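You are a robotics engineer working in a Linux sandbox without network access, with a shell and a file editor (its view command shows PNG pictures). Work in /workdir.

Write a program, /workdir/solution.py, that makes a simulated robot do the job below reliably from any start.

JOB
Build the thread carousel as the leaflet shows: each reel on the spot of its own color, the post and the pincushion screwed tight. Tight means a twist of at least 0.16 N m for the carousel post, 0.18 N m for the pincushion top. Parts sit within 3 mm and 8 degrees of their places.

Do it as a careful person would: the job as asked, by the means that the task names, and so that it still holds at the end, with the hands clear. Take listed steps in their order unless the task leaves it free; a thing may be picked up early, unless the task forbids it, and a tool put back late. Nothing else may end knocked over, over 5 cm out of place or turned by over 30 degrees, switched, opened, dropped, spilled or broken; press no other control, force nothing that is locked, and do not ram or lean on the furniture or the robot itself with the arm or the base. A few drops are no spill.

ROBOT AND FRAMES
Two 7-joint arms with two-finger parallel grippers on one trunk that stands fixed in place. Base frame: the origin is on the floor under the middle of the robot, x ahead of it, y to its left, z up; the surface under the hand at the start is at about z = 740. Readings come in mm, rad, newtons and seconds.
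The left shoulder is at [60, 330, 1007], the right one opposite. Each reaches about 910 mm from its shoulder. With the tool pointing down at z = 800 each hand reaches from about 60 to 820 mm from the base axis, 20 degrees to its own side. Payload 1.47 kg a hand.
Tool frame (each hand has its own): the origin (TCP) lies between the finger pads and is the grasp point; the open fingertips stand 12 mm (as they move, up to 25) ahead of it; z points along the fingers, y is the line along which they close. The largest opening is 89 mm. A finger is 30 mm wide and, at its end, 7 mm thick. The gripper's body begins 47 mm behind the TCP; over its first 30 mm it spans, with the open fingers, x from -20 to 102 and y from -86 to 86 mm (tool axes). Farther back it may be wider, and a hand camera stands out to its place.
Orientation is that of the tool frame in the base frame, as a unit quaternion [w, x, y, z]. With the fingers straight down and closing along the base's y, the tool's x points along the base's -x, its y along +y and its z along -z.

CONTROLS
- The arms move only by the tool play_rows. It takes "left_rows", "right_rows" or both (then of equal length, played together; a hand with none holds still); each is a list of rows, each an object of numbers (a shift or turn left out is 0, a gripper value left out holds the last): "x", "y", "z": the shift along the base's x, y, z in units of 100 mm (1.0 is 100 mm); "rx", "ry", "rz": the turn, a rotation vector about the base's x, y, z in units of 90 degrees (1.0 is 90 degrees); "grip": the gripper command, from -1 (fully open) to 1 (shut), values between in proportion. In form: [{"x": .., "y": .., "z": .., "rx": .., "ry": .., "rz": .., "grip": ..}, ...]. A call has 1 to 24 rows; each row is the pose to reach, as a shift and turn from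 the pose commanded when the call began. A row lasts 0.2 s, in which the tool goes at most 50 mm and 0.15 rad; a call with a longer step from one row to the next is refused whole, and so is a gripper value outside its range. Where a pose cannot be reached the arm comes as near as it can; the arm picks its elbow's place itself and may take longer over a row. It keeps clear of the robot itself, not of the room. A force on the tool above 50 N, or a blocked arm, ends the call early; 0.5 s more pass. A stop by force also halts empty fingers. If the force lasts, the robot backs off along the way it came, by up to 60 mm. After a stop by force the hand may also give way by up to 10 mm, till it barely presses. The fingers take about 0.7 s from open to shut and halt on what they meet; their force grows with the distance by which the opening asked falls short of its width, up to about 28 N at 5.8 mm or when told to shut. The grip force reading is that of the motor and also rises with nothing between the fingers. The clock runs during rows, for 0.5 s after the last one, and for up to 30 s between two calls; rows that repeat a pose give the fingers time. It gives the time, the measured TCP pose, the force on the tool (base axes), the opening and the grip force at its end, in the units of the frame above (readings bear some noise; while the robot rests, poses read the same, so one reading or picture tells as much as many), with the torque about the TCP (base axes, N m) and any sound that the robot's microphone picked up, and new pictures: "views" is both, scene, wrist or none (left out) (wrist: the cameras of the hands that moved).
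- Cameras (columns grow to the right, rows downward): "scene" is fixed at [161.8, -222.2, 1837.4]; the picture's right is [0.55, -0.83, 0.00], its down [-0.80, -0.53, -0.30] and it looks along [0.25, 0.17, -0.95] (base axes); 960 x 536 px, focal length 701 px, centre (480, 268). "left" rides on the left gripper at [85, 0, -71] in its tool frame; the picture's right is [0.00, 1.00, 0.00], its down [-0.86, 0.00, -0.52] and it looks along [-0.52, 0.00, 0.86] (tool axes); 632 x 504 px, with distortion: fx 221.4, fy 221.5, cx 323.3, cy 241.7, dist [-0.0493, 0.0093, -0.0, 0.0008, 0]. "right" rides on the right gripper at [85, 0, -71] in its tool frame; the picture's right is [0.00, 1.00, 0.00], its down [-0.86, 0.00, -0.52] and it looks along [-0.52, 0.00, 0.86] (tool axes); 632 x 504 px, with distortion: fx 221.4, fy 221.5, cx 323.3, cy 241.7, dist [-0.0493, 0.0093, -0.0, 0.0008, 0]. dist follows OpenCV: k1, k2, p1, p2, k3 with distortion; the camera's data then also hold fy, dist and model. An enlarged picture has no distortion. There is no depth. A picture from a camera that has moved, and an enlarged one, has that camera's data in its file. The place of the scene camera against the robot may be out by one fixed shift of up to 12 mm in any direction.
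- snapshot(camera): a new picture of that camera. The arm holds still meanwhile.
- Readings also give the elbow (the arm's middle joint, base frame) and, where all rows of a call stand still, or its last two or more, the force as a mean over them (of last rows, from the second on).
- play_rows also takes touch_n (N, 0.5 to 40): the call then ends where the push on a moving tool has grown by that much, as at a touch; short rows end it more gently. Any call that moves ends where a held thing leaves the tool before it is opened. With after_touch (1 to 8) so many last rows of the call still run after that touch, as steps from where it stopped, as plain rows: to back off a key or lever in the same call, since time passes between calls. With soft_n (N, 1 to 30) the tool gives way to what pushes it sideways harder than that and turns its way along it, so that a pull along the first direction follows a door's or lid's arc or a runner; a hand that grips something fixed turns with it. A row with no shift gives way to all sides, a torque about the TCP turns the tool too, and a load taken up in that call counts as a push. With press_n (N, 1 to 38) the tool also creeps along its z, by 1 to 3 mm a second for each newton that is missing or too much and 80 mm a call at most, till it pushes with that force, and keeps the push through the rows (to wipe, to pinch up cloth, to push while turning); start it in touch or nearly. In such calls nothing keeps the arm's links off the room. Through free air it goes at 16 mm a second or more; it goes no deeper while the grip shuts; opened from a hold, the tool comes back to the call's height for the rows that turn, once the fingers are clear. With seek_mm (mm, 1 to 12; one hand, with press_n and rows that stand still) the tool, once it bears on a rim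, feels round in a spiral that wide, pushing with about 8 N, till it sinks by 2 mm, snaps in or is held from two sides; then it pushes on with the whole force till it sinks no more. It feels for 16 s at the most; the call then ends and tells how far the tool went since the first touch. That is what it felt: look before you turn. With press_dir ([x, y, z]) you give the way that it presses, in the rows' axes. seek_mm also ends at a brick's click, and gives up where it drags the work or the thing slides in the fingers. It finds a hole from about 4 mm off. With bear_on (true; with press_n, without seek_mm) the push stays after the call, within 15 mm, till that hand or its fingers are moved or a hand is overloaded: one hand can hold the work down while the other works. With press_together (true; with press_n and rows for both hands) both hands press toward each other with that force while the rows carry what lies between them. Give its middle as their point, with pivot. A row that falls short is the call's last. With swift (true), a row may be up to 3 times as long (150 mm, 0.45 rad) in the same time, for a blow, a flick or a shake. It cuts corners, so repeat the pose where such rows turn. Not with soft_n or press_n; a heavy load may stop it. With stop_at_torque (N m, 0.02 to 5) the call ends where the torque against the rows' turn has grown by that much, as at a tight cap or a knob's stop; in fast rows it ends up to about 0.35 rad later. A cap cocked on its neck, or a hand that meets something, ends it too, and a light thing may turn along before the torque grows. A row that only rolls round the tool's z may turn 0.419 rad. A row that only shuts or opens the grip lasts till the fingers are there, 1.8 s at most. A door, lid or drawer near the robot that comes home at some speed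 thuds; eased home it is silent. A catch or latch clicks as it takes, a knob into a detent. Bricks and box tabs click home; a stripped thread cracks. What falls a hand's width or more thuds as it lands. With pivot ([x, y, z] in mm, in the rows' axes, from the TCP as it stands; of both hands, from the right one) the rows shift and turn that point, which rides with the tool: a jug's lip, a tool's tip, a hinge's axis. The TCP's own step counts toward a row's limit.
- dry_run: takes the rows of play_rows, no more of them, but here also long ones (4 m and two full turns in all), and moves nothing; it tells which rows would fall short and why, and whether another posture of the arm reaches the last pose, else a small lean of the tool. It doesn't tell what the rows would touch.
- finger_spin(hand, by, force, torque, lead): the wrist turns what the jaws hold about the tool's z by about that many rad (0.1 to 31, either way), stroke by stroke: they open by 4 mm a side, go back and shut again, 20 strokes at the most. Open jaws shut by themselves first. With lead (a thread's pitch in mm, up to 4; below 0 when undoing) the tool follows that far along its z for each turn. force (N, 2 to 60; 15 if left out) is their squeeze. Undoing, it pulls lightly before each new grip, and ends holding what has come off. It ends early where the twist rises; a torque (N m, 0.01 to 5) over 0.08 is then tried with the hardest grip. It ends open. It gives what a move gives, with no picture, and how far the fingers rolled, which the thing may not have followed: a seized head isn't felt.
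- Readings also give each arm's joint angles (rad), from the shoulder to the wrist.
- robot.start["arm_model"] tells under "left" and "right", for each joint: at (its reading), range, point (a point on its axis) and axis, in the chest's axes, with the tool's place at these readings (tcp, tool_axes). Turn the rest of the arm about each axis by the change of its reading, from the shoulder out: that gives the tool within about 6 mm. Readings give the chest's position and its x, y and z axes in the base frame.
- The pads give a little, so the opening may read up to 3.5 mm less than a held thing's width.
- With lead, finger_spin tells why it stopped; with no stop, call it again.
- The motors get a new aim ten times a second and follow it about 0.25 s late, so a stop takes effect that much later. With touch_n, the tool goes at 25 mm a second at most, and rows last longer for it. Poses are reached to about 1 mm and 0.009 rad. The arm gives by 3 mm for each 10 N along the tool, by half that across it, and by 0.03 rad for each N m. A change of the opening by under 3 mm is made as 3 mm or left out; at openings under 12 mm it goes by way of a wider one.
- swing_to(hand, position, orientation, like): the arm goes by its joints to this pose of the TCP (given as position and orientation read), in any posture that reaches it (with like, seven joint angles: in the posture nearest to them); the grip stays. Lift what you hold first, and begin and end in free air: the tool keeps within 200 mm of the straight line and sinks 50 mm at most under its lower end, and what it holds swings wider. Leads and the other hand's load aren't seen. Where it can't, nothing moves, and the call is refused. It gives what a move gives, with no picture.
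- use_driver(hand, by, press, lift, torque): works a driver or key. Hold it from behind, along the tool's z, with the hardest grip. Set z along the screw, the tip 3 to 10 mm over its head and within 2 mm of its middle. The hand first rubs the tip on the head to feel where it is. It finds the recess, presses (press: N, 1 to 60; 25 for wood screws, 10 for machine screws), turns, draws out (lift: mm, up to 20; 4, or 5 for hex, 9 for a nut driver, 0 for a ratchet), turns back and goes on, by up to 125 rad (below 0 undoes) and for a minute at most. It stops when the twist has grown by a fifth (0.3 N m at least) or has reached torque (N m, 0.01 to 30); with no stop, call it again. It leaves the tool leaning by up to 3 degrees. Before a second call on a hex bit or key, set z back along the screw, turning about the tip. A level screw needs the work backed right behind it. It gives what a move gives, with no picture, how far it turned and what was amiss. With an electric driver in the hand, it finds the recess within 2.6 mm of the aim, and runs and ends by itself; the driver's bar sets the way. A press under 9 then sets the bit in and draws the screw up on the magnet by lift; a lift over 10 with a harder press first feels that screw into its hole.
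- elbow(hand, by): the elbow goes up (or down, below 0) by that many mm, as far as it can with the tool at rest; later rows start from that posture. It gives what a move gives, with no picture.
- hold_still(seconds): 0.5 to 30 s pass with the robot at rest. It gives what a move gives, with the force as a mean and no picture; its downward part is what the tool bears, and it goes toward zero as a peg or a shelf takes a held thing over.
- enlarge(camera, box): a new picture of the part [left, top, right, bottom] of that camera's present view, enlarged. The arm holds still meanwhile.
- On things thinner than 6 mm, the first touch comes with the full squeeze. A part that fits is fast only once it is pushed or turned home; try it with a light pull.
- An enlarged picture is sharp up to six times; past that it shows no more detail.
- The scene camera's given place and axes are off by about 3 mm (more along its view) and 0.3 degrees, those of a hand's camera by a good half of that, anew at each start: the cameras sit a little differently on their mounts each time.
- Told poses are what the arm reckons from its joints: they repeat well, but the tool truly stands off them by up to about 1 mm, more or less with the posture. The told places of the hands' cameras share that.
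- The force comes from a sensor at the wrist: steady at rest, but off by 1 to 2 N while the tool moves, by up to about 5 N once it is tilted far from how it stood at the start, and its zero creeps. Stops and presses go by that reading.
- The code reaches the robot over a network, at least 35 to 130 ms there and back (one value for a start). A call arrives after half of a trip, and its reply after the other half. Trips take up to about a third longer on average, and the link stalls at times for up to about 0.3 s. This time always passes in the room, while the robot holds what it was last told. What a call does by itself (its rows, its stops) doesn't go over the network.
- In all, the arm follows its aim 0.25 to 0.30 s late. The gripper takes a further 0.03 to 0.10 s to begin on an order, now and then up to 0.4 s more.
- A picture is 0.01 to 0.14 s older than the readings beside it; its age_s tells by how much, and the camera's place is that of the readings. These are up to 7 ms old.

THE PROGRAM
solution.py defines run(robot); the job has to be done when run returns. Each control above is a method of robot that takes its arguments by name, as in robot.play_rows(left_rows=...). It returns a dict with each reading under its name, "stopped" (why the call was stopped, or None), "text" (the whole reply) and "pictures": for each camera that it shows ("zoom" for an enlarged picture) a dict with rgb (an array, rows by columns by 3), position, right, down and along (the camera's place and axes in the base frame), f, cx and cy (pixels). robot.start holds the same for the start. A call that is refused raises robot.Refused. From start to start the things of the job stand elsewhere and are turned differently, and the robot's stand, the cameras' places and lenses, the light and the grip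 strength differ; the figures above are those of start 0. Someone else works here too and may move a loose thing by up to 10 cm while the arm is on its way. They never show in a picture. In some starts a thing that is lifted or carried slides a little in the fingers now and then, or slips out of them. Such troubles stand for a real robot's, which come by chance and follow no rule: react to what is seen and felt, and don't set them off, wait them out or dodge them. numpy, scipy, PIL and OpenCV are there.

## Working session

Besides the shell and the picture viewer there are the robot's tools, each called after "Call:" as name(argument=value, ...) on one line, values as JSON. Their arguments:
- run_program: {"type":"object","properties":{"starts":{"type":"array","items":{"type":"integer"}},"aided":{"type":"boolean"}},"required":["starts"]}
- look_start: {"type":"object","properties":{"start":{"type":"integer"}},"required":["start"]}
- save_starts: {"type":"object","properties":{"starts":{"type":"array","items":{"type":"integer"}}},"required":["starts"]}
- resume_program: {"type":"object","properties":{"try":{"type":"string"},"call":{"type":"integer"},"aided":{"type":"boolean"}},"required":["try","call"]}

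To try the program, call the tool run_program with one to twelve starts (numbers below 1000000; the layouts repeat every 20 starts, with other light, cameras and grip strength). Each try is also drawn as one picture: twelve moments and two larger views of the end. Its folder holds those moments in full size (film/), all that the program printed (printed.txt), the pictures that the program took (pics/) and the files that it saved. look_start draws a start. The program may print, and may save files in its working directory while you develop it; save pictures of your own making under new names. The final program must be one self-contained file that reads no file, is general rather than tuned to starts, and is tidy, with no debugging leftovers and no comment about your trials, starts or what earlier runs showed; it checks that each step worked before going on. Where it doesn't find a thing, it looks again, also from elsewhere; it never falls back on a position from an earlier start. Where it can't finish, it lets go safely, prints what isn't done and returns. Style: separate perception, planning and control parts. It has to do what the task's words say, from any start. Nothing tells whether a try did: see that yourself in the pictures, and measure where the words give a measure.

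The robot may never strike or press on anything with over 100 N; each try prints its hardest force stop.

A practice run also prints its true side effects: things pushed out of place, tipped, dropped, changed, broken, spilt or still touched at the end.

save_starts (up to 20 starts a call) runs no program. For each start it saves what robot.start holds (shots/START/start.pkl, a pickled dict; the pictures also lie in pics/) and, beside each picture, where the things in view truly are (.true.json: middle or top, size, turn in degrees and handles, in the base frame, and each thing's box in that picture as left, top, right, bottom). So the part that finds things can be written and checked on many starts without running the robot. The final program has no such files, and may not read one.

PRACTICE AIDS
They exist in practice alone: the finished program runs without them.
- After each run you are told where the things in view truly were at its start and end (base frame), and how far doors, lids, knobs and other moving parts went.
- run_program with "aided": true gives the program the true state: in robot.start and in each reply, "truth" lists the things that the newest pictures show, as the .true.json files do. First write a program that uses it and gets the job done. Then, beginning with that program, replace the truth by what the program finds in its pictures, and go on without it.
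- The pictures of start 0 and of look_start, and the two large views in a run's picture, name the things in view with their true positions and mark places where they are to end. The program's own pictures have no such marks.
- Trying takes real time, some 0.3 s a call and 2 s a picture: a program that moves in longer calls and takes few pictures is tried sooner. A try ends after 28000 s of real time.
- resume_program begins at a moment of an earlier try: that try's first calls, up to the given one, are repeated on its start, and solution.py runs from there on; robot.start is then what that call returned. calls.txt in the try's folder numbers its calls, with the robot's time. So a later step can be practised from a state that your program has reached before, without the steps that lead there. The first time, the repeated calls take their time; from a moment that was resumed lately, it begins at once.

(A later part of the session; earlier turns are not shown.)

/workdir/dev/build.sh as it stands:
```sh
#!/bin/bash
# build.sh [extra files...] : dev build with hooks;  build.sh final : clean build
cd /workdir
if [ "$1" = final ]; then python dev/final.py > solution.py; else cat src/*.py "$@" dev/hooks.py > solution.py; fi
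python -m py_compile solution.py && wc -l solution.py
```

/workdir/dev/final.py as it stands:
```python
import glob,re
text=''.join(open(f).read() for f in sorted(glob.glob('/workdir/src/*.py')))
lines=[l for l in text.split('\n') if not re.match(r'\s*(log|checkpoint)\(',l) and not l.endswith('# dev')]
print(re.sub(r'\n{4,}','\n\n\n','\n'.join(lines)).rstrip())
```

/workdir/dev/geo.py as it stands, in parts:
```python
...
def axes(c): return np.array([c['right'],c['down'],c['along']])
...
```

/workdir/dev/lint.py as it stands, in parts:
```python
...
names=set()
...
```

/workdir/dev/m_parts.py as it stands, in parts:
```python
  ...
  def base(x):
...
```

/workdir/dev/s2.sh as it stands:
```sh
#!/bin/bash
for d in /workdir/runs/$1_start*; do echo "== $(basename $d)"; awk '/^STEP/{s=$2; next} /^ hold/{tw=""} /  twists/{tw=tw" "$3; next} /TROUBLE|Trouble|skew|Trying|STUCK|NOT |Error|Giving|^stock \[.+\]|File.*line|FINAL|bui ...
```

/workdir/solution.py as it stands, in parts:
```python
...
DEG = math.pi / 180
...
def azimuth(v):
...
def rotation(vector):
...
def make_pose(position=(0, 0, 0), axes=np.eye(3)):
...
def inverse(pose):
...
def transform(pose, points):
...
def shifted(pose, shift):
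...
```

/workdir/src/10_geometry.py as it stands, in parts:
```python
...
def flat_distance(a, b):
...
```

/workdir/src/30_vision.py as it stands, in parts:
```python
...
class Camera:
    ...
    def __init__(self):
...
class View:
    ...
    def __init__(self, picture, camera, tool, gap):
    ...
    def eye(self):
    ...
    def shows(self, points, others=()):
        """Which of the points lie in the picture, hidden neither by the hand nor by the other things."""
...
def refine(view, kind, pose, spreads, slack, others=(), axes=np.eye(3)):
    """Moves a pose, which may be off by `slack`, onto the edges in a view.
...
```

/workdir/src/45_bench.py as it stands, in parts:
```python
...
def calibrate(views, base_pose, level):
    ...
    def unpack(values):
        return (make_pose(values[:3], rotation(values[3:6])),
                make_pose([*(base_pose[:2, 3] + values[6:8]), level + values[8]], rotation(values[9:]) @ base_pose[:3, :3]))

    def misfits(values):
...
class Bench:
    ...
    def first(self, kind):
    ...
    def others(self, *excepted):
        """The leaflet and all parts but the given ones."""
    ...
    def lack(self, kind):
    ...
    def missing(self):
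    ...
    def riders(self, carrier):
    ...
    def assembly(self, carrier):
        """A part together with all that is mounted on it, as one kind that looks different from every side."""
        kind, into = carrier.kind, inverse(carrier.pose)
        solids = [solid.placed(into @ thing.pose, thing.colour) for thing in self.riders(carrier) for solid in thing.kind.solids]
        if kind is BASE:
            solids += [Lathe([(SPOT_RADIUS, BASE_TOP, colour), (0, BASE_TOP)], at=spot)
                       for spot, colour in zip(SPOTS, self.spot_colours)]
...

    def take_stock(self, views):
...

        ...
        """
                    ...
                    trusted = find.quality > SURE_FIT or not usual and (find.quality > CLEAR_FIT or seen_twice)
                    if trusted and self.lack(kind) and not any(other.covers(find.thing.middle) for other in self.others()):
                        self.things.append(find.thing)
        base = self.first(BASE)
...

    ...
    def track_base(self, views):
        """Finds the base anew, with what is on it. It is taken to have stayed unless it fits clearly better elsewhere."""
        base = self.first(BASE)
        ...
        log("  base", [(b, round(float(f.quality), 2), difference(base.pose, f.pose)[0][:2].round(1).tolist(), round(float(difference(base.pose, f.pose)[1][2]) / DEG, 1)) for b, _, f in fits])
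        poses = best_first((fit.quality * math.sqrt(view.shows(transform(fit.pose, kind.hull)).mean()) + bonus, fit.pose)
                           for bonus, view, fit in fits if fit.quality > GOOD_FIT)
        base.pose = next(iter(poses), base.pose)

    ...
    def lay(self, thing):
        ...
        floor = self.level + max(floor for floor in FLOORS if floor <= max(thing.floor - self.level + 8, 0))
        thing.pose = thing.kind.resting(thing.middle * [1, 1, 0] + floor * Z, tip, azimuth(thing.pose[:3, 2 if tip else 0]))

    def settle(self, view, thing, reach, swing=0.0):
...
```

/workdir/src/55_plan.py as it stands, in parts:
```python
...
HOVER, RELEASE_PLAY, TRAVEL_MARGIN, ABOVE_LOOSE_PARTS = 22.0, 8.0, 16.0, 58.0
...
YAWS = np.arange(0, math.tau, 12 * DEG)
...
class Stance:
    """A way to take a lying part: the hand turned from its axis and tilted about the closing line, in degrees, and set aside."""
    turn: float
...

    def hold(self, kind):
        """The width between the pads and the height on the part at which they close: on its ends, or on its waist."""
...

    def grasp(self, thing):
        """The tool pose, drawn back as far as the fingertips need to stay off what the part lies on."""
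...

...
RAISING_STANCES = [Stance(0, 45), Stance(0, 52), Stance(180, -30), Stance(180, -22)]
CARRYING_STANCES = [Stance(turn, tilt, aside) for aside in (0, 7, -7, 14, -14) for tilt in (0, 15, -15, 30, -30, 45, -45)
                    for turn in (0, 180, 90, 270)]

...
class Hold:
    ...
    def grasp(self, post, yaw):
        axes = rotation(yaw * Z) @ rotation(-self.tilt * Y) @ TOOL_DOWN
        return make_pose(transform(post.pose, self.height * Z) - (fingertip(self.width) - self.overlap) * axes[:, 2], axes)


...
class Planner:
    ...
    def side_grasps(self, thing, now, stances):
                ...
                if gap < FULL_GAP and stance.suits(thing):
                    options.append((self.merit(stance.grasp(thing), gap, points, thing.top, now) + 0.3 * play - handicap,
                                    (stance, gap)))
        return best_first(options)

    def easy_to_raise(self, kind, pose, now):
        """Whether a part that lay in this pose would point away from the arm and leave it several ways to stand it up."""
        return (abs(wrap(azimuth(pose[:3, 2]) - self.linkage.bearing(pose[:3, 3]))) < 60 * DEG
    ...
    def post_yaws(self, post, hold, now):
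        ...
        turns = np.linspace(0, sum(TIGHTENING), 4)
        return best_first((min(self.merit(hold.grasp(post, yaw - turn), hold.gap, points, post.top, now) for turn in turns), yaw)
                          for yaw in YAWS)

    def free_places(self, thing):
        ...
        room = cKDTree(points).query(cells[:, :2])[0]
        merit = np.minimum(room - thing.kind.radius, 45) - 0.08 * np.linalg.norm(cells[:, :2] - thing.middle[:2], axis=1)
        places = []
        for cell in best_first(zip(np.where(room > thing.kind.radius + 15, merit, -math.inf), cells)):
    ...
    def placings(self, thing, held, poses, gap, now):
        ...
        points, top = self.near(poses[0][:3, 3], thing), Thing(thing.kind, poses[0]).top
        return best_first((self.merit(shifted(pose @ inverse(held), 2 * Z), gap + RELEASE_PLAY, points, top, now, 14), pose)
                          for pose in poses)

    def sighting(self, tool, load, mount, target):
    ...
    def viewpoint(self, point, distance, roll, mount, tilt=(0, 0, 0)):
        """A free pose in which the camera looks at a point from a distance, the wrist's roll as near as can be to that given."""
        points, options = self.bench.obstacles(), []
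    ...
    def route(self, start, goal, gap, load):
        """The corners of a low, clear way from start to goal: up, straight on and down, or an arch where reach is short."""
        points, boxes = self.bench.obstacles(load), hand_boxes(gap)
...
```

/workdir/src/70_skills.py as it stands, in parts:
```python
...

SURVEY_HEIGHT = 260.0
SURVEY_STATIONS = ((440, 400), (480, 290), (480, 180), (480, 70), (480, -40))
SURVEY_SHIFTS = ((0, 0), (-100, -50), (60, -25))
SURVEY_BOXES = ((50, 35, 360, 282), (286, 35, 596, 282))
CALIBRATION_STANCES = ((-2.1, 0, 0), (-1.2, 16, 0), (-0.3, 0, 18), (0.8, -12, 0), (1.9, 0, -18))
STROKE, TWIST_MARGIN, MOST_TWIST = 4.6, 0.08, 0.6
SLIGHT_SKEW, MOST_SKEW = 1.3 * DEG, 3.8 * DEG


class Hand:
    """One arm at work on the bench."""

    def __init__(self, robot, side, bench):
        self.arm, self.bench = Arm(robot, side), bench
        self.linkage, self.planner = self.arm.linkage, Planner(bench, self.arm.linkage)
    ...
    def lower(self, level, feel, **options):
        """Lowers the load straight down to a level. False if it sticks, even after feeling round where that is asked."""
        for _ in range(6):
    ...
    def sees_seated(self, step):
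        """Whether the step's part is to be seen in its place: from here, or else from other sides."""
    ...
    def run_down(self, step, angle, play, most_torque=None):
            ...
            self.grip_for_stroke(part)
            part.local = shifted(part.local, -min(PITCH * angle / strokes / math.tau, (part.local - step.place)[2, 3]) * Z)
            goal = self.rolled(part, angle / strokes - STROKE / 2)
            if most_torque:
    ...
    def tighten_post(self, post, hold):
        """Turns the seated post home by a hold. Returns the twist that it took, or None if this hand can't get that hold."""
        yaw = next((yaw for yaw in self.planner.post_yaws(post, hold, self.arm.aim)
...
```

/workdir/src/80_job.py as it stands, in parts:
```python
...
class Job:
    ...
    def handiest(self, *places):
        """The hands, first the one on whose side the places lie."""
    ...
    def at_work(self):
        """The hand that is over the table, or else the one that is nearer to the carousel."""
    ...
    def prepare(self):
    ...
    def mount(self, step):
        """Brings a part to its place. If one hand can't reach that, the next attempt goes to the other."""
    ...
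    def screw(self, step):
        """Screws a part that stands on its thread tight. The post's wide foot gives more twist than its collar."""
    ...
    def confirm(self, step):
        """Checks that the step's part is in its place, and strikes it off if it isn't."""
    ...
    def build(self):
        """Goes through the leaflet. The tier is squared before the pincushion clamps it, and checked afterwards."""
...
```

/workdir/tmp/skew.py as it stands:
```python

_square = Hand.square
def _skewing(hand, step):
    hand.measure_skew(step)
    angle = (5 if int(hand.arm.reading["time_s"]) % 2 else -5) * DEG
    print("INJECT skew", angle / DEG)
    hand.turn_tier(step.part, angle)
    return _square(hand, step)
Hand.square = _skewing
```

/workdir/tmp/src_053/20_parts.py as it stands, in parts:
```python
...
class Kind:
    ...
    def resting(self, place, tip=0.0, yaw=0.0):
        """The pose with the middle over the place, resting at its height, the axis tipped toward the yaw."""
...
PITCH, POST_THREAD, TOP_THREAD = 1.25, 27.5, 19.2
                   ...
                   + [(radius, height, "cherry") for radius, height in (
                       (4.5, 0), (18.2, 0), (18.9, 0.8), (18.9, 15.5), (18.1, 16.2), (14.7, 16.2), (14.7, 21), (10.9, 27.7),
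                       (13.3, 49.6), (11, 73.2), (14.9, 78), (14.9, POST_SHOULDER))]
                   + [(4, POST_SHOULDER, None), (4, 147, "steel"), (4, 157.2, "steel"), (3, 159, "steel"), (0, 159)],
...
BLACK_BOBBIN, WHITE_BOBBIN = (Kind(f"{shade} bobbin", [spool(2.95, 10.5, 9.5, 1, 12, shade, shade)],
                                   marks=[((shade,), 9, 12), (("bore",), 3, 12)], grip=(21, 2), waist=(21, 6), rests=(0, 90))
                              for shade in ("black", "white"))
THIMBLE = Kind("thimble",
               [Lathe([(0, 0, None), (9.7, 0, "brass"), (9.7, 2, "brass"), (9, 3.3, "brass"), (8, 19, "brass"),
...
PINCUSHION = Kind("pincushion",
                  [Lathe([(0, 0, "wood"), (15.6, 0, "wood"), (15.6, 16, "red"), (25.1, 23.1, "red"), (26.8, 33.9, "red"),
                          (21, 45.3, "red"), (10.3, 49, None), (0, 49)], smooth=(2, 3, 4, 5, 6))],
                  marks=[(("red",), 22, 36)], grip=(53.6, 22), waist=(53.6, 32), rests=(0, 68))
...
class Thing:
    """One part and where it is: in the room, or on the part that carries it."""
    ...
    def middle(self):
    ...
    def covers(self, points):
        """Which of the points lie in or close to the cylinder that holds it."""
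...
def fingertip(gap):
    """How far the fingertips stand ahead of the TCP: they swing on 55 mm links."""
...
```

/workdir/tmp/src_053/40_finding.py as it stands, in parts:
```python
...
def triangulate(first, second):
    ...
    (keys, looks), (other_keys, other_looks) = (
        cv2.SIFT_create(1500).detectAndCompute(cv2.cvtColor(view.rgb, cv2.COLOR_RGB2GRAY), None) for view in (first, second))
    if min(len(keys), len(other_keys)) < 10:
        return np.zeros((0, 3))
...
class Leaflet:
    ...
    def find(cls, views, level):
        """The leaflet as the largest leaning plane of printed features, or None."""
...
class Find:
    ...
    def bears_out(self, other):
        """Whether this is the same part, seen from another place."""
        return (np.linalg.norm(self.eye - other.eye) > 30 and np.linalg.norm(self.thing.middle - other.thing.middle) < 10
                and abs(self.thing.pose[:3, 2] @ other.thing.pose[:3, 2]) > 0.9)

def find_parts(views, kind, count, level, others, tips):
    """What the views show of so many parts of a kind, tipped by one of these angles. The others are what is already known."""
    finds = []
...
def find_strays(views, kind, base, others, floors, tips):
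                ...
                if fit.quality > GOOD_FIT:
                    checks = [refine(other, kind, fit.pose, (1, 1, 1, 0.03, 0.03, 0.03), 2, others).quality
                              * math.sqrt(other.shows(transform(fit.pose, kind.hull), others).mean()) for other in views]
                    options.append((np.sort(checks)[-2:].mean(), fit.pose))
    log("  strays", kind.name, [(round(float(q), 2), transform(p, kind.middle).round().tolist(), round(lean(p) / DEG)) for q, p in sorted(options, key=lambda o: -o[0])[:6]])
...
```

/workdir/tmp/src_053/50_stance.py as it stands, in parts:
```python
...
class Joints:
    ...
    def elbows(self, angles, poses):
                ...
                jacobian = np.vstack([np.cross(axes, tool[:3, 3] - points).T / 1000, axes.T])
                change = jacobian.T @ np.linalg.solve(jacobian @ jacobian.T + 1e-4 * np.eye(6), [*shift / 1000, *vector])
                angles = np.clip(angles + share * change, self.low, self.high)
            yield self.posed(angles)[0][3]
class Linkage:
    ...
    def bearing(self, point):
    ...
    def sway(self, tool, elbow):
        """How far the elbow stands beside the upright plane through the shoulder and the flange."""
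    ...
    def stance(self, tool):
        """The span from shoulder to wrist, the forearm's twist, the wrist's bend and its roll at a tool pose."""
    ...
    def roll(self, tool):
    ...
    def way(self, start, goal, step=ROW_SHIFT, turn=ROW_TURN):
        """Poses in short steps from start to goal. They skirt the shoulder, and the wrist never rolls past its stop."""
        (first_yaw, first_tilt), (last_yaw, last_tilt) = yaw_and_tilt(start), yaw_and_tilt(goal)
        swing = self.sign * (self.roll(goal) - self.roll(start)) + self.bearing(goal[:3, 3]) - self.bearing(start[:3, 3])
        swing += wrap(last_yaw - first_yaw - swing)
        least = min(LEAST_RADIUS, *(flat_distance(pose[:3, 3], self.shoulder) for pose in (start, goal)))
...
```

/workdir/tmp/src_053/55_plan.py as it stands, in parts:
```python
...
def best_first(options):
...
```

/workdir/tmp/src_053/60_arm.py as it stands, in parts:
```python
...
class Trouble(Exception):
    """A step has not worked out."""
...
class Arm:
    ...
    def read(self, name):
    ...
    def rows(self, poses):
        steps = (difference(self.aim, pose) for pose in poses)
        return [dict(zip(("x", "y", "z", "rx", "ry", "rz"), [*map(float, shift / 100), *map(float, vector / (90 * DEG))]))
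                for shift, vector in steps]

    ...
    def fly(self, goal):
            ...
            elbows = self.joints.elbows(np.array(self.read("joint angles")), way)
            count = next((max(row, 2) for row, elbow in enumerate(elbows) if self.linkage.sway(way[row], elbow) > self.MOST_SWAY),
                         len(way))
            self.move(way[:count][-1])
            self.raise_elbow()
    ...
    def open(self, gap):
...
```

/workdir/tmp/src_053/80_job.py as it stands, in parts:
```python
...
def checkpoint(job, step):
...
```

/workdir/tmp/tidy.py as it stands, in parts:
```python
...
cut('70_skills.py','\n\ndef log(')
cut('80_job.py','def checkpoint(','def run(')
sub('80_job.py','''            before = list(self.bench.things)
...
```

```bash
cd /workdir && cat > tmp/tidy2.py <<'E'
import re
def sub(p,old,new):
    p='src/'+p; s=open(p).read(); assert s.count(old)==1,(p,old,s.count(old)); open(p,'w').write(s.replace(old,new))
P,V,F,B,S,L,A,K='20_parts.py 30_vision.py 40_finding.py 45_bench.py 50_stance.py 55_plan.py 60_arm.py 70_skills.py'.split()
sub(P,'''(18.1, 16.2), (14.7, 16.2), (14.7, 21), (10.9, 27.7),
                       (13.3, 49.6),''','''(18.1, 16.2), (14.7, 16.2), (14.7, 21),
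                       (10.9, 27.7), (13.3, 49.6),''')
sub(P,'''grip=(21, 2), waist=(21, 6), rests=(0, 90))
''','''grip=(21, 2), waist=(21, 6),
                                   rests=(0, 90))
''')
sub(P,'''(25.1, 23.1, "red"), (26.8, 33.9, "red"),
                          (21, 45.3, "red"), (10.3, 49, None), (0, 49)], smooth=(2, 3, 4, 5, 6))],''','''(25.1, 23.1, "red"),
                          (26.8, 33.9, "red"), (21, 45.3, "red"), (10.3, 49, None), (0, 49)], smooth=(2, 3, 4, 5, 6))],''')
sub(F,'''cv2.COLOR_RGB2GRAY), None) for view in (first, second))''','''cv2.COLOR_RGB2GRAY), None)
        for view in (first, second))''')
sub(F,'''> 30 and np.linalg.norm(self.thing.middle''','''> 30
                and np.linalg.norm(self.thing.middle''')
sub(F,'''"""What the views show of so many parts of a kind, tipped by one of these angles. The others are what is already known."""''',
 '''"""What the views show, beside the known others, of so many parts of a kind, tipped by one of these angles."""''')
sub(F,'''                    checks = [refine(other, kind, fit.pose, (1, 1, 1, 0.03, 0.03, 0.03), 2, others).quality
                              * math.sqrt(other.shows(transform(fit.pose, kind.hull), others).mean()) for other in views]
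''','''                    hull = transform(fit.pose, kind.hull)
                    checks = [refine(other, kind, fit.pose, (1, 1, 1, 0.03, 0.03, 0.03), 2, others).quality
                              * math.sqrt(other.shows(hull, others).mean()) for other in views]
''')
sub(B,'''        return (make_pose(values[:3], rotation(values[3:6])),
                make_pose([*(base_pose[:2, 3] + values[6:8]), level + values[8]], rotation(values[9:]) @ base_pose[:3, :3]))
''','''        place = [*(base_pose[:2, 3] + values[6:8]), level + values[8]]
        return make_pose(values[:3], rotation(values[3:6])), make_pose(place, rotation(values[9:]) @ base_pose[:3, :3])
''')
sub(B,'''thing.colour) for thing in self.riders(carrier) for solid''','''thing.colour)
                  for thing in self.riders(carrier) for solid''')
sub(B,'''                    if trusted and self.lack(kind) and not any(other.covers(find.thing.middle) for other in self.others()):
''','''                    taken = any(other.covers(find.thing.middle) for other in self.others())
                    if trusted and self.lack(kind) and not taken:
''')
sub(B,'''It is taken to have stayed unless it fits clearly better elsewhere.''','''It counts as unmoved unless it fits clearly better elsewhere.''')
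sub(B,'''.mean()) + bonus, fit.pose)
                           for bonus''','''.mean()) + bonus,
                            fit.pose) for bonus''')
sub(B,'''        thing.pose = thing.kind.resting(thing.middle * [1, 1, 0] + floor * Z, tip, azimuth(thing.pose[:3, 2 if tip else 0]))
''','''        yaw = azimuth(thing.pose[:3, 2 if tip else 0])
        thing.pose = thing.kind.resting(thing.middle * [1, 1, 0] + floor * Z, tip, yaw)
''')
sub(S,'''                change = jacobian.T @ np.linalg.solve(jacobian @ jacobian.T + 1e-4 * np.eye(6), [*shift / 1000, *vector])
''','''                damped = jacobian @ jacobian.T + 1e-4 * np.eye(6)
                change = jacobian.T @ np.linalg.solve(damped, [*shift / 1000, *vector])
''')
sub(S,'''        swing = self.sign * (self.roll(goal) - self.roll(start)) + self.bearing(goal[:3, 3]) - self.bearing(start[:3, 3])
''','''        swing = self.bearing(goal[:3, 3]) - self.bearing(start[:3, 3])
        swing += self.sign * (self.roll(goal) - self.roll(start))
''')
sub(L,'''"""A way to take a lying part: the hand turned from its axis and tilted about the closing line, in degrees, and set aside."""''',
 '''"""A way to take a lying part: the hand's turn from its axis and its tilt, in degrees, and its shift aside."""''')
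sub(L,'''[Stance(turn, tilt, aside) for aside in (0, 7, -7, 14, -14) for tilt in (0, 15, -15, 30, -30, 45, -45)
                    for turn in''','''[Stance(turn, tilt, aside) for aside in (0, 7, -7, 14, -14)
                    for tilt in (0, 15, -15, 30, -30, 45, -45) for turn in''')
sub(L,'''        return make_pose(transform(post.pose, self.height * Z) - (fingertip(self.width) - self.overlap) * axes[:, 2], axes)
''','''        back = fingertip(self.width) - self.overlap
        return make_pose(transform(post.pose, self.height * Z) - back * axes[:, 2], axes)
''')
sub(L,'''                    options.append((self.merit(stance.grasp(thing), gap, points, thing.top, now) + 0.3 * play - handicap,
                                    (stance, gap)))
''','''                    merit = self.merit(stance.grasp(thing), gap, points, thing.top, now)
                    options.append((merit + 0.3 * play - handicap, (stance, gap)))
''')
sub(L,'''"""Whether a part that lay in this pose would point away from the arm and leave it several ways to stand it up."""''',
 '''"""Whether a part lying in this pose points away from the arm and leaves it several ways to stand it up."""''')
sub(L,'''post.top, now) for turn in turns), yaw)
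                          for yaw in YAWS)''','''post.top, now)
                               for turn in turns), yaw) for yaw in YAWS)''')
sub(L,'''        merit = np.minimum(room - thing.kind.radius, 45) - 0.08 * np.linalg.norm(cells[:, :2] - thing.middle[:2], axis=1)
''','''        distance = np.linalg.norm(cells[:, :2] - thing.middle[:2], axis=1)
        merit = np.minimum(room - thing.kind.radius, 45) - 0.08 * distance
''')
sub(L,'''        return best_first((self.merit(shifted(pose @ inverse(held), 2 * Z), gap + RELEASE_PLAY, points, top, now, 14), pose)
                          for pose in poses)
''','''        tools = [shifted(pose @ inverse(held), 2 * Z) for pose in poses]
        return best_first(zip((self.merit(tool, gap + RELEASE_PLAY, points, top, now, 14) for tool in tools), poses))
''')
sub(L,'''"""A free pose in which the camera looks at a point from a distance, the wrist's roll as near as can be to that given."""''',
 '''"""A free pose in which the camera looks at a point from a distance, the wrist's roll near the given one."""''')
sub(L,'''"""The corners of a low, clear way from start to goal: up, straight on and down, or an arch where reach is short."""''',
 '''"""The corners of a low, clear way to the goal: up, straight on and down, or an arch where reach is short."""''')
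sub(A,'''        return [dict(zip(("x", "y", "z", "rx", "ry", "rz"), [*map(float, shift / 100), *map(float, vector / (90 * DEG))]))
''','''        return [dict(zip(("x", "y", "z", "rx", "ry", "rz"), map(float, [*shift / 100, *vector / (90 * DEG)])))
''')
sub(A,'''            count = next((max(row, 2) for row, elbow in enumerate(elbows) if self.linkage.sway(way[row], elbow) > self.MOST_SWAY),
                         len(way))
''','''            sways = map(self.linkage.sway, way, elbows)
            count = next((max(row, 2) for row, sway in enumerate(sways) if sway > self.MOST_SWAY), len(way))
''')
sub(K,'''even after feeling round where that is asked."""''','''even after feeling round if that is asked."""''')
sub(K,'''            part.local = shifted(part.local, -min(PITCH * angle / strokes / math.tau, (part.local - step.place)[2, 3]) * Z)
''','''            travel = min(PITCH * angle / strokes / math.tau, (part.local - step.place)[2, 3])
            part.local = shifted(part.local, -travel * Z)
''')
sub(K,'''Returns the twist that it took, or None if this hand can't get that hold."""''','''Returns the twist, or None if this hand can't get that hold."""''')

s=open('src/'+K).read()
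body=s[s.index('    def __init__(self, robot, side, bench)'):]
m={re.match(r'    def (\w+)',c).group(1):c.rstrip()+'\n' for c in re.split(r'(?m)^(?=    def )',body) if c.strip()}
def take(names): return '\n'.join(m.pop(n) for n in names.split())
bar='# '+'='*77+'\n'
out='\n\n'+bar+'# Control: going about and looking\n'+bar+'''
SURVEY_HEIGHT = 260.0
SURVEY_STATIONS = ((440, 400), (480, 290), (480, 180), (480, 70), (480, -40))
SURVEY_SHIFTS = ((0, 0), (-100, -50), (60, -25))
SURVEY_BOXES = ((50, 35, 360, 282), (286, 35, 596, 282))
CALIBRATION_STANCES = ((-2.1, 0, 0), (-1.2, 16, 0), (-0.3, 0, 18), (0.8, -12, 0), (1.9, 0, -18))


class Scout:
    """A hand as it goes about over the table, with or without a load, and looks at things."""

'''+take('__init__ station wake park travel reaches holds check_load survey look_from look_round calibrate find_again weigh_up_load look_over_base sight sees_seated measure_skew')
out+='\n\n'+bar+'# Control: taking parts and putting them down\n'+bar+'''
class Porter(Scout):
    """A hand as it takes loose parts, stands them up and puts them down."""

'''+take('hover descend grip close_on take pick over let_go set_down free_placing shift_lying raise_lying stand_up withdraw')
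out+='\n\n'+bar+'# Control: mounting parts and screwing them home\n'+bar+'''
STROKE, TWIST_MARGIN, MOST_TWIST = 4.6, 0.08, 0.6
SLIGHT_SKEW, MOST_SKEW = 1.3 * DEG, 3.8 * DEG


class Hand(Porter):
    """A hand as it works on the carousel."""

'''+take('line_up lower insert mount turn_tier square twist rolled grip_for_stroke run_down spin_post tighten_post screw_top')
assert not m,m.keys()
open('src/'+K,'w').write(out)
E
python tmp/tidy2.py && dev/build.sh final && python dev/lint.py && grep -n "^# [A-Z]" solution.py && sed -n '/^# The job/,$p' solution.py
```

```text
2176 solution.py
once: ['run']
undefined: set()
26:# Geometry. Poses are 4 x 4 matrices; lengths are in mm, angles in rad.
225:# The kit, the leaflet's plan, and the hand
447:# Perception: pictures, and the fitting of known shapes to them
450:# Colours relative to the table's: (red less green, green less blue, each over the sum of the three;
701:# Perception: finding the leaflet and the parts
903:# Perception: what is known of the table and of everything on it
1088:# Planning: how the hand is held, and the ways between two poses
1207:# Planning: grasps, and poses that keep the hand clear of the things around it
1436:# Control: one arm with its gripper and its camera
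1591:# Control: going about and looking
1724:# Control: taking parts and putting them down
1847:# Control: mounting parts and screwing them home
2021:# The job
# The job
# =============================================================================

ATTEMPTS = 5


class Job:
    def __init__(self, robot):
        self.bench = Bench()
        self.hands = [Hand(robot, side, self.bench) for side in ("left", "right")]
        self.steps, self.unable = [], []

    def engage(self, hand):
        """Gets the other arm out of the way, and this one into its usual posture."""
        for other in self.hands:
            if other is not hand:
                other.park()
        if abs(hand.arm.read("joint angles")[2]) > 1.3:
            hand.park()
            hand.wake()
        return hand

    def handiest(self, *places):
        """The hands, first the one on whose side the places lie."""
        return sorted(self.hands, key=lambda hand: -hand.sign * sum(place[1] for place in places))

    def at_work(self):
        """The hand that is over the table, or else the one that is nearer to the carousel."""
        return self.engage(min(self.handiest(self.bench.first(BASE).middle), key=lambda hand: hand.parked))

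    def review(self):
        """Looks over the whole table; from other places as well, as long as a part is missing."""
        for shift in SURVEY_SHIFTS:
            views = [view for hand in self.hands for view in self.engage(hand).survey(shift)]
            if shift is SURVEY_SHIFTS[0]:
                self.bench.forget_loose_parts()
            self.bench.take_stock(views)
            if self.steps and self.bench.missing():
                self.bench.add_strays(self.at_work().look_round(self.bench.first(BASE)))
            if self.bench.complete:
                return

    def persist(self, action):
        """Does an action. After a trouble it frees the hands, looks over the table anew and tries again."""
        for attempt in range(1, ATTEMPTS + 1):
            try:
                if attempt > 1:
                    for hand in sorted(self.hands, key=lambda hand: hand.parked):
                        hand.withdraw()
                    self.review()
                return action()
            except Trouble as trouble:
                print(f"Trouble: {trouble}.")
        raise Trouble(f"{ATTEMPTS} attempts have failed")

    def prepare(self):
        if not self.bench.things:
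            for hand in self.hands:
                hand.wake()
            self.review()
        if not self.bench.first(BASE):
            raise Trouble("the base is not to be seen")
        for hand in self.hands[::-1]:
            self.engage(hand).calibrate()
        self.steps = leaflet_steps(self.bench.spot_colours)

    def fetch(self, step):
        """Takes the part for a step from the table, and returns the hand that holds it."""
        part = next((thing for thing in self.bench.things
                     if thing.kind is step.kind and thing.colour == step.colour and not thing.carrier), None)
        if not part:
            raise Trouble(f"no {step} is to be seen")
        if not part.standing and not any(self.engage(hand).stand_up(part) for hand in self.handiest(part.middle)):
            raise Trouble(f"neither hand can stand the {part} up")
        seat = transform(self.bench.first(step.carrier).pose, step.place[:3, 3])
        for hand in sorted(self.handiest(part.middle, seat), key=lambda hand: hand in self.unable):
            if self.engage(hand).pick(part):
                return hand
        raise Trouble(f"neither hand can get at the {part}")

    def mount(self, step):
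        """Brings a part to its place. If one hand can't reach that, the next attempt goes to the other."""
        hand, self.unable = self.fetch(step), []
        try:
            hand.mount(step)
        except OutOfReach:
            self.unable = [hand]
            raise

    def screw(self, step):
        """Screws a part that stands on its thread tight. The post's wide foot gives more twist than its collar."""
        if step.kind is POST:
            self.at_work().spin_post(step)
            twists = (self.engage(hand).tighten_post(step.part, hold)
                      for hold in (FOOT, COLLAR) for hand in self.handiest(step.part.middle))
            twist = next((twist for twist in twists if twist is not None), 0.0)
        else:
            twist = self.at_work().screw_top(step)
        if twist < step.twist + TWIST_MARGIN / 2:
            raise Trouble(f"the {step} has taken a twist of only {twist:.2f} N m")

    def confirm(self, step):
        """Checks that the step's part is in its place, and strikes it off if it isn't."""
        if not self.at_work().sees_seated(step):
            self.bench.things.remove(step.part)
            step.part = None
        return bool(step.part)

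    def do(self, step):
        if not step.part and step.kind in self.bench.missing():
            step.part = Thing(step.kind, step.place, step.colour, self.bench.first(step.carrier))
            self.bench.things.append(step.part)
            self.confirm(step)
        if not step.part:
            self.mount(step)
        if step.twist:
            self.screw(step)
        if not self.confirm(step):
            raise Trouble(f"the {step} is not in its place")
        step.done = True

    def build(self):
        """Goes through the leaflet. The tier is squared before the pincushion clamps it, and checked afterwards."""
        tier = next(step for step in self.steps if step.kind is TIER)
        for step in self.steps:
            if step.kind is PINCUSHION:
                with suppress(Trouble):
                    self.persist(lambda: self.at_work().square(tier))
            if not step.done:
                self.persist(partial(self.do, step))
        tier.done = abs(self.persist(lambda: self.at_work().measure_skew(tier))) < MOST_SKEW

    def finish(self):
        """Puts down whatever is still held, parks the hands, and tells what is left undone."""
        for hand in sorted(self.hands, key=lambda hand: hand.parked):
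            for attempt in range(1, ATTEMPTS + 1):
                try:
                    if hand.load and attempt == ATTEMPTS:
                        hand.let_go(hand.load.pose)
                    hand.withdraw()
                    break
                except Trouble as trouble:
                    print(f"Trouble: {trouble}.")
        undone = [str(step) for step in self.steps if not step.done] if self.steps else ["the whole carousel"]
        print(f"NOT done: {', '.join(undone)}." if undone else "The carousel is built.")


def run(robot):
    job = Job(robot)
    try:
        job.persist(job.prepare)
        job.build()
    except Trouble as trouble:
        print(f"Giving up: {trouble}.")
    finally:
        job.finish()
```

```bash
cd /workdir && python - <<'E'
def sub(p,old,new):
    p='src/'+p; s=open(p).read(); assert s.count(old)==1,(p,old,s.count(old)); open(p,'w').write(s.replace(old,new))
J='80_job.py'
sub(J,'ATTEMPTS = 5\n','ATTEMPTS = 5\nMISHAPS = (Trouble, ValueError, cv2.error)  # The last two: a picture that shows too little to be fitted.\n')
sub(J,'class Job:\n','class Job:\n    """Both hands, the model of the table, and the leaflet\'s steps."""\n\n')
sub(J,'''                return action()
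            except Trouble as trouble:''','''                return action()
            except MISHAPS as trouble:''')
sub(J,'''                    break
                except Trouble as trouble:''','''                    break
                except MISHAPS as trouble:''')
sub(J,'''    def prepare(self):
''','''    def prepare(self):
        """Finds the parts, and calibrates the hands' cameras on the base."""
''')
sub(J,'''    def fetch(self, step):
        """Takes the part for a step from the table, and returns the hand that holds it."""
        part = next((thing for thing in self.bench.things
                     if thing.kind is step.kind and thing.colour == step.colour and not thing.carrier), None)
''','''    def loose_parts(self, step):
        return [thing for thing in self.bench.things
                if thing.kind is step.kind and thing.colour == step.colour and not thing.carrier]

    def seat(self, step):
        return transform(self.bench.first(step.carrier).pose, step.place[:3, 3])

    def fetch(self, step):
        """Takes the part for a step from the table, and returns the hand that holds it."""
        part = next(iter(self.loose_parts(step)), None)
''')
sub(J,'''        seat = transform(self.bench.first(step.carrier).pose, step.place[:3, 3])
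        for hand in sorted(self.handiest(part.middle, seat), key''','''        for hand in sorted(self.handiest(part.middle, self.seat(step)), key''')
s=open('src/'+J).read(); a=s.index('    def confirm(self, step):'); b=s.index('    def build(self):')
open('src/'+J,'w').write(s[:a]+'''    def confirm(self, step):
        """Checks that the step's part is in its place, and strikes it off if it isn't."""
        if not self.at_work().sees_seated(step):
            self.bench.things.remove(step.part)
            step.part = None
        return bool(step.part)

    def look_in_seat(self, step):
        """Looks whether a part that is missing, or seems to lie over its seat, has slipped into that seat."""
        strays = [thing for thing in self.loose_parts(step) if flat_distance(thing.middle, self.seat(step)) < 6]
        if strays or step.kind in self.bench.missing():
            step.part = Thing(step.kind, step.place, step.colour, self.bench.first(step.carrier))
            self.bench.things = [thing for thing in self.bench.things if thing not in strays] + [step.part]
            if not self.confirm(step):
                self.bench.things += strays

    def do(self, step):
        """Does what is left of a step, and checks it."""
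        checkpoint(self, step)
        if not step.part:
            self.look_in_seat(step)
        if not step.part:
            self.mount(step)
        if step.twist:
            self.screw(step)
        if not self.confirm(step):
            raise Trouble(f"the {step} is not in its place")
        step.done = True

'''+s[b:])
E
cat > tmp/drop3.py <<'E'

_SLIPS = {0, 2, 9, 10, 14, 16, 17, 18}
_lower = Hand.lower
def _slipping(hand, level, feel, **options):
    done = _lower(hand, level, feel, **options)
    index = [s.done for s in _job[0].steps].index(False)
    if done and index in _SLIPS:
        _SLIPS.remove(index)
        print("INJECT slip on peg", index)
        gap = hand.arm.gap
        hand.arm.open(gap + 10)
        hand.held_width = 200
        raise Trouble("dev slip")
    return done
Hand.lower = _slipping
E
dev/build.sh final && python dev/lint.py; dev/build.sh tmp/skew.py tmp/drop3.py
```

```text
2193 solution.py
once: ['run']
undefined: set()
2330 solution.py
```

Call:
run_program(starts=[42,48], aided=true)

```text
start 42: the program ran to its end; ended at 2953 s after 1831 calls; force stops 0; side effects: car thimble3 is still touched; picture: runs/054_start42/film.png
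truly, at the start (base frame, mm): quilting thread reel middle [657.0, 276.0, 763.0], turned 63.0 degrees; quilting thread reel middle [368.0, 492.0, 763.0], turned 54.0 degrees; quilting thread reel middle [628.0, 334.0, 763.0], turned -108.0 degrees; quilting thread reel middle [329.0, 220.0, 763.0], turned -42.0 degrees; quilting thread reel middle [615.0, 98.0, 763.0], turned -172.0 degrees; quilting thread reel middle [673.0, 423.0, 763.0], turned -163.0 degrees; quilting thread reel middle [372.0, 433.0, 763.0], turned 122.0 degrees; quilting thread reel middle [287.0, 354.0, 763.0], turned -146.0 degrees; upper tier middle [597.0, -104.0, 751.0], turned 143.0 degrees; brass thimble middle [415.0, -182.0, 751.0], turned 109.0 degrees; wound bobbin middle [439.0, -143.0, 746.0], turned 175.0 degrees; wound bobbin middle [474.0, -314.0, 746.0], turned -105.0 degrees; brass thimble middle [465.0, -253.0, 751.0], turned -20.0 degrees; wound bobbin middle [626.0, 32.0, 746.0], turned 31.0 degrees; wound bobbin middle [622.0, -304.0, 746.0], turned -64.0 degrees; ribbon roll middle [306.0, 39.0, 750.0], turned 113.0 degrees
truly, at the end (base frame, mm): quilting thread reel middle [426.0, 196.0, 787.0], turned -55.0 degrees; quilting thread reel middle [415.0, 140.0, 787.0], turned 82.0 degrees; quilting thread reel middle [446.0, 92.0, 787.0], turned 149.0 degrees; quilting thread reel middle [502.0, 81.0, 787.0], turned -14.0 degrees; quilting thread reel middle [548.0, 112.0, 787.0], turned -173.0 degrees; quilting thread reel middle [560.0, 168.0, 787.0], turned 83.0 degrees; quilting thread reel middle [530.0, 215.0, 787.0], turned 99.0 degrees; quilting thread reel middle [474.0, 227.0, 787.0], turned 91.0 degrees; upper tier middle [487.0, 153.0, 860.0],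 turned 100.0 degrees; brass thimble middle [343.0, 378.0, 749.0], turned -155.0 degrees; wound bobbin middle [443.0, 145.0, 862.0], turned 51.0 degrees; wound bobbin middle [472.0, 111.0, 862.0], turned -141.0 degrees; brass thimble middle [-22.0, 136.0, 749.0], turned 141.0 degrees; wound bobbin middle [532.0, 162.0, 862.0], turned -106.0 degrees; wound bobbin middle [503.0, 196.0, 862.0], turned 117.0 degrees; ribbon roll middle [487.0, 154.0, 881.0], turned 84.0 degrees

start 48: the program ran to its end; ended at 2652 s after 1749 calls; force stops 0; side effects: none; picture: runs/054_start48/film.png
truly, at the start (base frame, mm): quilting thread reel middle [238.0, 204.0, 763.0], turned 122.0 degrees; quilting thread reel middle [512.0, 202.0, 763.0], turned -24.0 degrees; quilting thread reel middle [392.0, 269.0, 763.0], turned 148.0 degrees; quilting thread reel middle [451.0, 111.0, 763.0], turned -134.0 degrees; quilting thread reel middle [601.0, -10.0, 763.0], turned 179.0 degrees; quilting thread reel middle [500.0, 283.0, 763.0], turned 176.0 degrees; quilting thread reel middle [409.0, 339.0, 763.0], turned 119.0 degrees; quilting thread reel middle [267.0, 366.0, 763.0], turned -45.0 degrees; upper tier middle [478.0, -249.0, 751.0], turned 112.0 degrees; brass thimble middle [353.0, 111.0, 751.0], turned 98.0 degrees; wound bobbin middle [256.0, -299.0, 746.0], turned -77.0 degrees; wound bobbin middle [264.0, -226.0, 746.0], turned 36.0 degrees; brass thimble middle [281.0, 56.0, 751.0], turned -81.0 degrees; wound bobbin middle [590.0, -161.0, 746.0], turned -169.0 degrees; wound bobbin middle [345.0, -384.0, 746.0], turned 68.0 degrees; ribbon roll middle [508.0, -394.0, 750.0], turned -117.0 degrees
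truly, at the end (base frame, mm): quilting thread reel middle [534.0, -57.0, 787.0], turned 50.0 degrees; quilting thread reel middle [521.0, -2.0, 787.0], turned 94.0 degrees; quilting thread reel middle [473.0, 28.0, 787.0], turned -105.0 degrees; quilting thread reel middle [418.0, 16.0, 787.0], turned 96.0 degrees; quilting thread reel middle [387.0, -32.0, 787.0], turned 1.0 degrees; quilting thread reel middle [400.0, -88.0, 787.0], turned -2.0 degrees; quilting thread reel middle [448.0, -119.0, 787.0], turned 166.0 degrees; quilting thread reel middle [504.0, -106.0, 787.0], turned 168.0 degrees; upper tier middle [461.0, -46.0, 860.0], turned -36.0 degrees; brass thimble middle [499.0, -28.0, 865.0], turned 30.0 degrees; wound bobbin middle [487.0, -9.0, 862.0], turned 95.0 degrees; wound bobbin middle [479.0, -87.0, 862.0], turned -114.0 degrees; brass thimble middle [648.0, -284.0, 751.0], turned 171.0 degrees; wound bobbin middle [460.0, -97.0, 862.0], turned 173.0 degrees; wound bobbin middle [442.0, -5.0, 862.0], turned -54.0 degrees; ribbon roll middle [461.0, -45.0, 881.0], turned 120.0 degrees
```

```bash
cd /workdir && dev/s2.sh 054 120 40
```

```text
== 054_start42
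0: Trouble: dev slip.
0: stock ['post'] v035
0: stock ['post'] v058
0: stock ['post'] v081
0: NOT SEATED?
0: NOT SEATED?
0: NOT SEATED?
0: NOT SEATED?
0: Trouble: no post is to be seen.
0: stock ['post'] v112
0: stock ['post'] v135
0: stock ['post'] v158
0: NOT SEATED?
0: NOT SEATED?
0: NOT SEATED?
0: NOT SEATED?
0: Trouble: no post is to be seen.
0: stock ['post'] v189
0: stock ['post'] v212
0: stock ['post'] v235
0: NOT SEATED?
0: NOT SEATED?
2: Trouble: dev slip.
9: Trouble: dev slip.
9: stock ['upper tier'] v336
9: stock ['upper tier'] v359
9: stock ['upper tier'] v382
10: Trouble: dev slip.
14: Trouble: dev slip.
14: NOT SEATED?
14: NOT SEATED?
16: Trouble: dev slip.
16: stock ['ribbon roll'] v501
16: stock ['ribbon roll'] v524
16: stock ['ribbon roll'] v547
17: Trouble: dev slip.
17: stock ['tape measure'] v577
17: stock ['tape measure'] v600
17: stock ['tape measure'] v623
18: skew 3.8377534601477947
== 054_start48
0: Trouble: dev slip.
0: stock ['post'] v037
0: stock ['post'] v060
0: stock ['post'] v083
0: NOT SEATED?
0: NOT SEATED?
0: Trouble: the right hand fell short by 3 mm.
2: Trouble: dev slip.
9: Trouble: dev slip.
9: stock ['upper tier'] v205
9: stock ['upper tier'] v228
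9: stock ['upper tier'] v251
10: Trouble: dev slip.
14: Trouble: dev slip.
14: STUCK 18.762995987782574
14: STUCK 18.768540386373047
14: STUCK 19.936441425321277
14: STUCK 18.876248992679734
14: Trouble: the thimble sticks 19 mm above its seat.
14: NOT SEATED?
14: NOT SEATED?
14: NOT SEATED?
16: Trouble: dev slip.
16: stock ['ribbon roll'] v409
16: stock ['ribbon roll'] v432
16: stock ['ribbon roll'] v455
17: Trouble: dev slip.
17: stock ['tape measure'] v485
17: stock ['tape measure'] v508
17: stock ['tape measure'] v531
17: NOT SEATED?
17: NOT SEATED?
18: skew -3.4316296215049498
18: INJECT skew 5.0
18: skew 0.910624183490807
18: Trouble: dev slip.
18: stock ['pincushion'] v571
18: stock ['pincushion'] v594
18: stock ['pincushion'] v617
18: NOT SEATED?
```

```bash
cd /workdir; for s in 42 48; do echo "=== $s"; sed -n '/INJECT slip on peg 0/,/STEP 1 /p' runs/054_start$s/printed.txt | grep -v "elbow\|  -> \|^  base\|^\[\]\|strays" | cut -c1-135 | grep -v "^stock" | tail -42; done
```

```text
=== 42
  settle post v108 [472.58 152.37 764.04] [-1.46 -1.98  0.  ] -0.0 0.55 0.66
NOT SEATED?
  settle base v110 [474.39 153.91 739.87] [ 0.35 -0.44 -0.13] -0.0 0.90 0.48
  settle post v111 [474.63 153.6  763.87] [ 0.25 -0.31 -0.  ] 0.0 0.45 0.59
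NOT SEATED?
Trouble: no post is to be seen.
STEP 0 post t=676.8
  settle post v181 [472.43 157.06 764.18] [-0.07  2.74  0.  ] 0.1 0.52 0.70
NOT SEATED?
  settle post v182 [472.43 157.08 764.18] [-0.07  2.77  0.  ] 0.1 0.50 0.74
NOT SEATED?
  settle base v184 [473.93 154.35 740.05] [1.42 0.03 0.05] -0.0 0.88 0.48
  settle post v185 [472.64 152.34 764.05] [-1.29 -2.01  0.  ] -0.0 0.57 0.66
NOT SEATED?
  settle base v187 [474.38 153.95 739.92] [ 0.45 -0.4  -0.08] -0.0 0.91 0.49
  settle post v188 [470.78 157.22 763.92] [-3.6   3.27  0.  ] 0.0 0.37 0.64
NOT SEATED?
Trouble: no post is to be seen.
STEP 0 post t=967.8
  settle post v258 [472.47 157.01 764.19] [-0.12  2.87  0.  ] 0.1 0.57 0.69
NOT SEATED?
  settle post v259 [472.42 157.06 764.19] [-0.17  2.92  0.  ] 0.1 0.55 0.70
NOT SEATED?
  settle base v261 [473.87 154.29 739.97] [ 1.26  0.15 -0.03] -0.0 0.87 0.48
  settle post v262 [474.05 154.32 763.97] [0.18 0.03 0.  ] 0.0 0.48 0.66
  settle post v263 [475.29 153.29 763.97] [ 1.24 -1.03  0.  ] -0.1 0.48 0.73
  grip 8.0 [-0.4, 2.1, 0.9] 28.0 [0.628, 0.653, 0.333, 1.333, -0.215, 1.187, -2.183]
  stroke True [473.7, 154.7, 905.5] 7.6 [-1.5, 3.5, 0.8] [0.05, -0.15, 0.03]
  stroke True [473.8, 155.1, 905.6] 8.0 [-2.2, 2.3, 1.0] [0.01, -0.16, 0.02]
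  stroke True [473.8, 154.7, 906.1] 7.6 [-2.5, 2.8, 0.9] [0.01, -0.17, 0.03]
  stroke True [474.0, 155.3, 906.3] 8.0 [-4.0, 1.0, 0.7] [0.14, -0.04, 0.02]
  stroke True [473.8, 154.4, 906.1] 7.6 [-2.3, 2.8, 1.1] [0.09, -0.04, 0.0]
  stroke True [474.4, 151.8, 906.1] 7.6 [-4.5, -3.3, 0.9] [-0.03, -0.17, 0.07]
  stroke True [474.0, 151.9, 906.6] 7.6 [-5.3, -3.3, 1.2] [-0.06, -0.1, 0.08]
 hold left Hold(width=37.8, height=23.8, overlap=13.0, tilt=0.7853981633974483) 120.00000000000001
  grip 37.6 [-0.4, -0.6, -0.8] 27.5 [0.532, 0.747, 0.065, 1.538, -0.354, 1.595, -0.318]
  twists 0.5 0.29 idle -0.05 [-1.5, -1.1, 5.5] [473.3, 147.1, 794.3]
  twists 0.1 0.13 idle -0.05 [-1.2, -0.6, 5.3] [472.2, 147.3, 793.2]
  twists 0.1 0.23 idle -0.05 [-0.9, -1.1, 5.0] [471.4, 146.8, 792.7]
  twists 0.1 0.62 idle -0.05 [-2.3, -0.2, 7.1] [470.8, 147.6, 792.3]
  settle post v266 [472.35 155.68 764.16] [ 0.16 -0.01  0.  ] 0.2 0.85 0.63
STEP 1 blue reel t=1125.3
=== 48
INJECT slip on peg 0
Trouble: dev slip.
STEP 0 post t=401.9
  settle post v106 [424.31 -46.51 763.92] [-0.01  3.17  0.  ] 0.0 0.58 0.70
NOT SEATED?
  settle post v107 [424.32 -46.51 763.92] [0.   3.17 0.  ] 0.1 0.56 0.67
NOT SEATED?
  settle base v109 [424.54 -49.89 739.84] [ 0.22 -0.21 -0.16] 0.0 0.88 0.47
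  settle post v110 [423.32 -51.24 763.84] [-1.23 -1.34  0.  ] -0.0 0.56 0.61
  settle post v111 [427.59 -50.23 763.84] [4.28 1.01 0.  ] 0.0 0.49 0.83
  grip 7.5 [0.1, -0.2, -0.1] 27.9 [0.318, 0.047, 0.339, 2.171, -0.026, 0.927, -2.281]
  stroke True [428.7, -49.7, 905.5] 8.1 [4.0, 2.1, -0.2] [-0.08, -0.08, 0.03]
  stroke True [428.2, -52.3, 905.7] 7.5 [0.1, -3.6, 0.1] [-0.16, -0.07, 0.03]
Trouble: the right hand fell short by 3 mm.
STEP 0 post t=504.7
  settle post v132 [427.96 -52.2  763.9 ] [-2.13  0.15  0.  ] 0.0 0.60 0.72
  grip 8.1 [-0.3, 1.0, 0.1] 28.1 [0.274, 0.044, 0.375, 2.175, -0.016, 0.925, -2.286]
  stroke True [427.8, -52.7, 906.0] 7.5 [0.3, 1.2, -2.1] [-0.05, -0.07, -0.02]
  stroke True [427.9, -52.1, 905.9] 8.1 [0.7, 1.4, -2.1] [-0.07, -0.07, 0.0]
  stroke True [428.0, -51.6, 906.3] 8.1 [0.2, 0.9, -0.1] [-0.05, -0.04, 0.0]
  stroke True [427.8, -51.2, 906.3] 8.1 [0.3, 1.9, 0.0] [-0.03, -0.05, 0.01]
  stroke True [427.9, -52.3, 906.2] 8.1 [0.2, 0.1, -0.2] [-0.1, -0.01, -0.03]
  stroke True [428.0, -51.8, 906.7] 8.1 [-0.1, 1.9, -0.3] [-0.03, -0.03, 0.0]
  stroke True [427.9, -51.7, 906.7] 8.1 [0.2, 2.1, -0.2] [-0.02, 0.0, 0.0]
 hold right Hold(width=37.8, height=23.8, overlap=13.0, tilt=0.7853981633974483) 168.0
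  grip 37.6 [-0.1, 0.6, 0.3] 28.3 [0.23, 0.73, 0.234, 1.606, 0.304, 1.47, 0.538]
  twists 0.5 0.3 idle 0.07 [0.4, 0.4, 5.3] [434.0, -57.5, 793.3]
  twists 0.1 0.36 idle 0.07 [-2.2, -0.8, 8.6] [433.5, -58.1, 793.3]
  twists 0.1 0.41 idle 0.07 [-2.0, -0.2, 6.4] [432.3, -58.0, 792.4]
  twists 0.1 0.29 idle 0.07 [-2.7, 1.9, 6.6] [431.2, -57.5, 791.7]
  settle post v135 [427.73 -52.14 763.77] [ 0.12 -0.11  0.  ] -0.0 0.86 0.47
STEP 1 blue reel t=635.9
```

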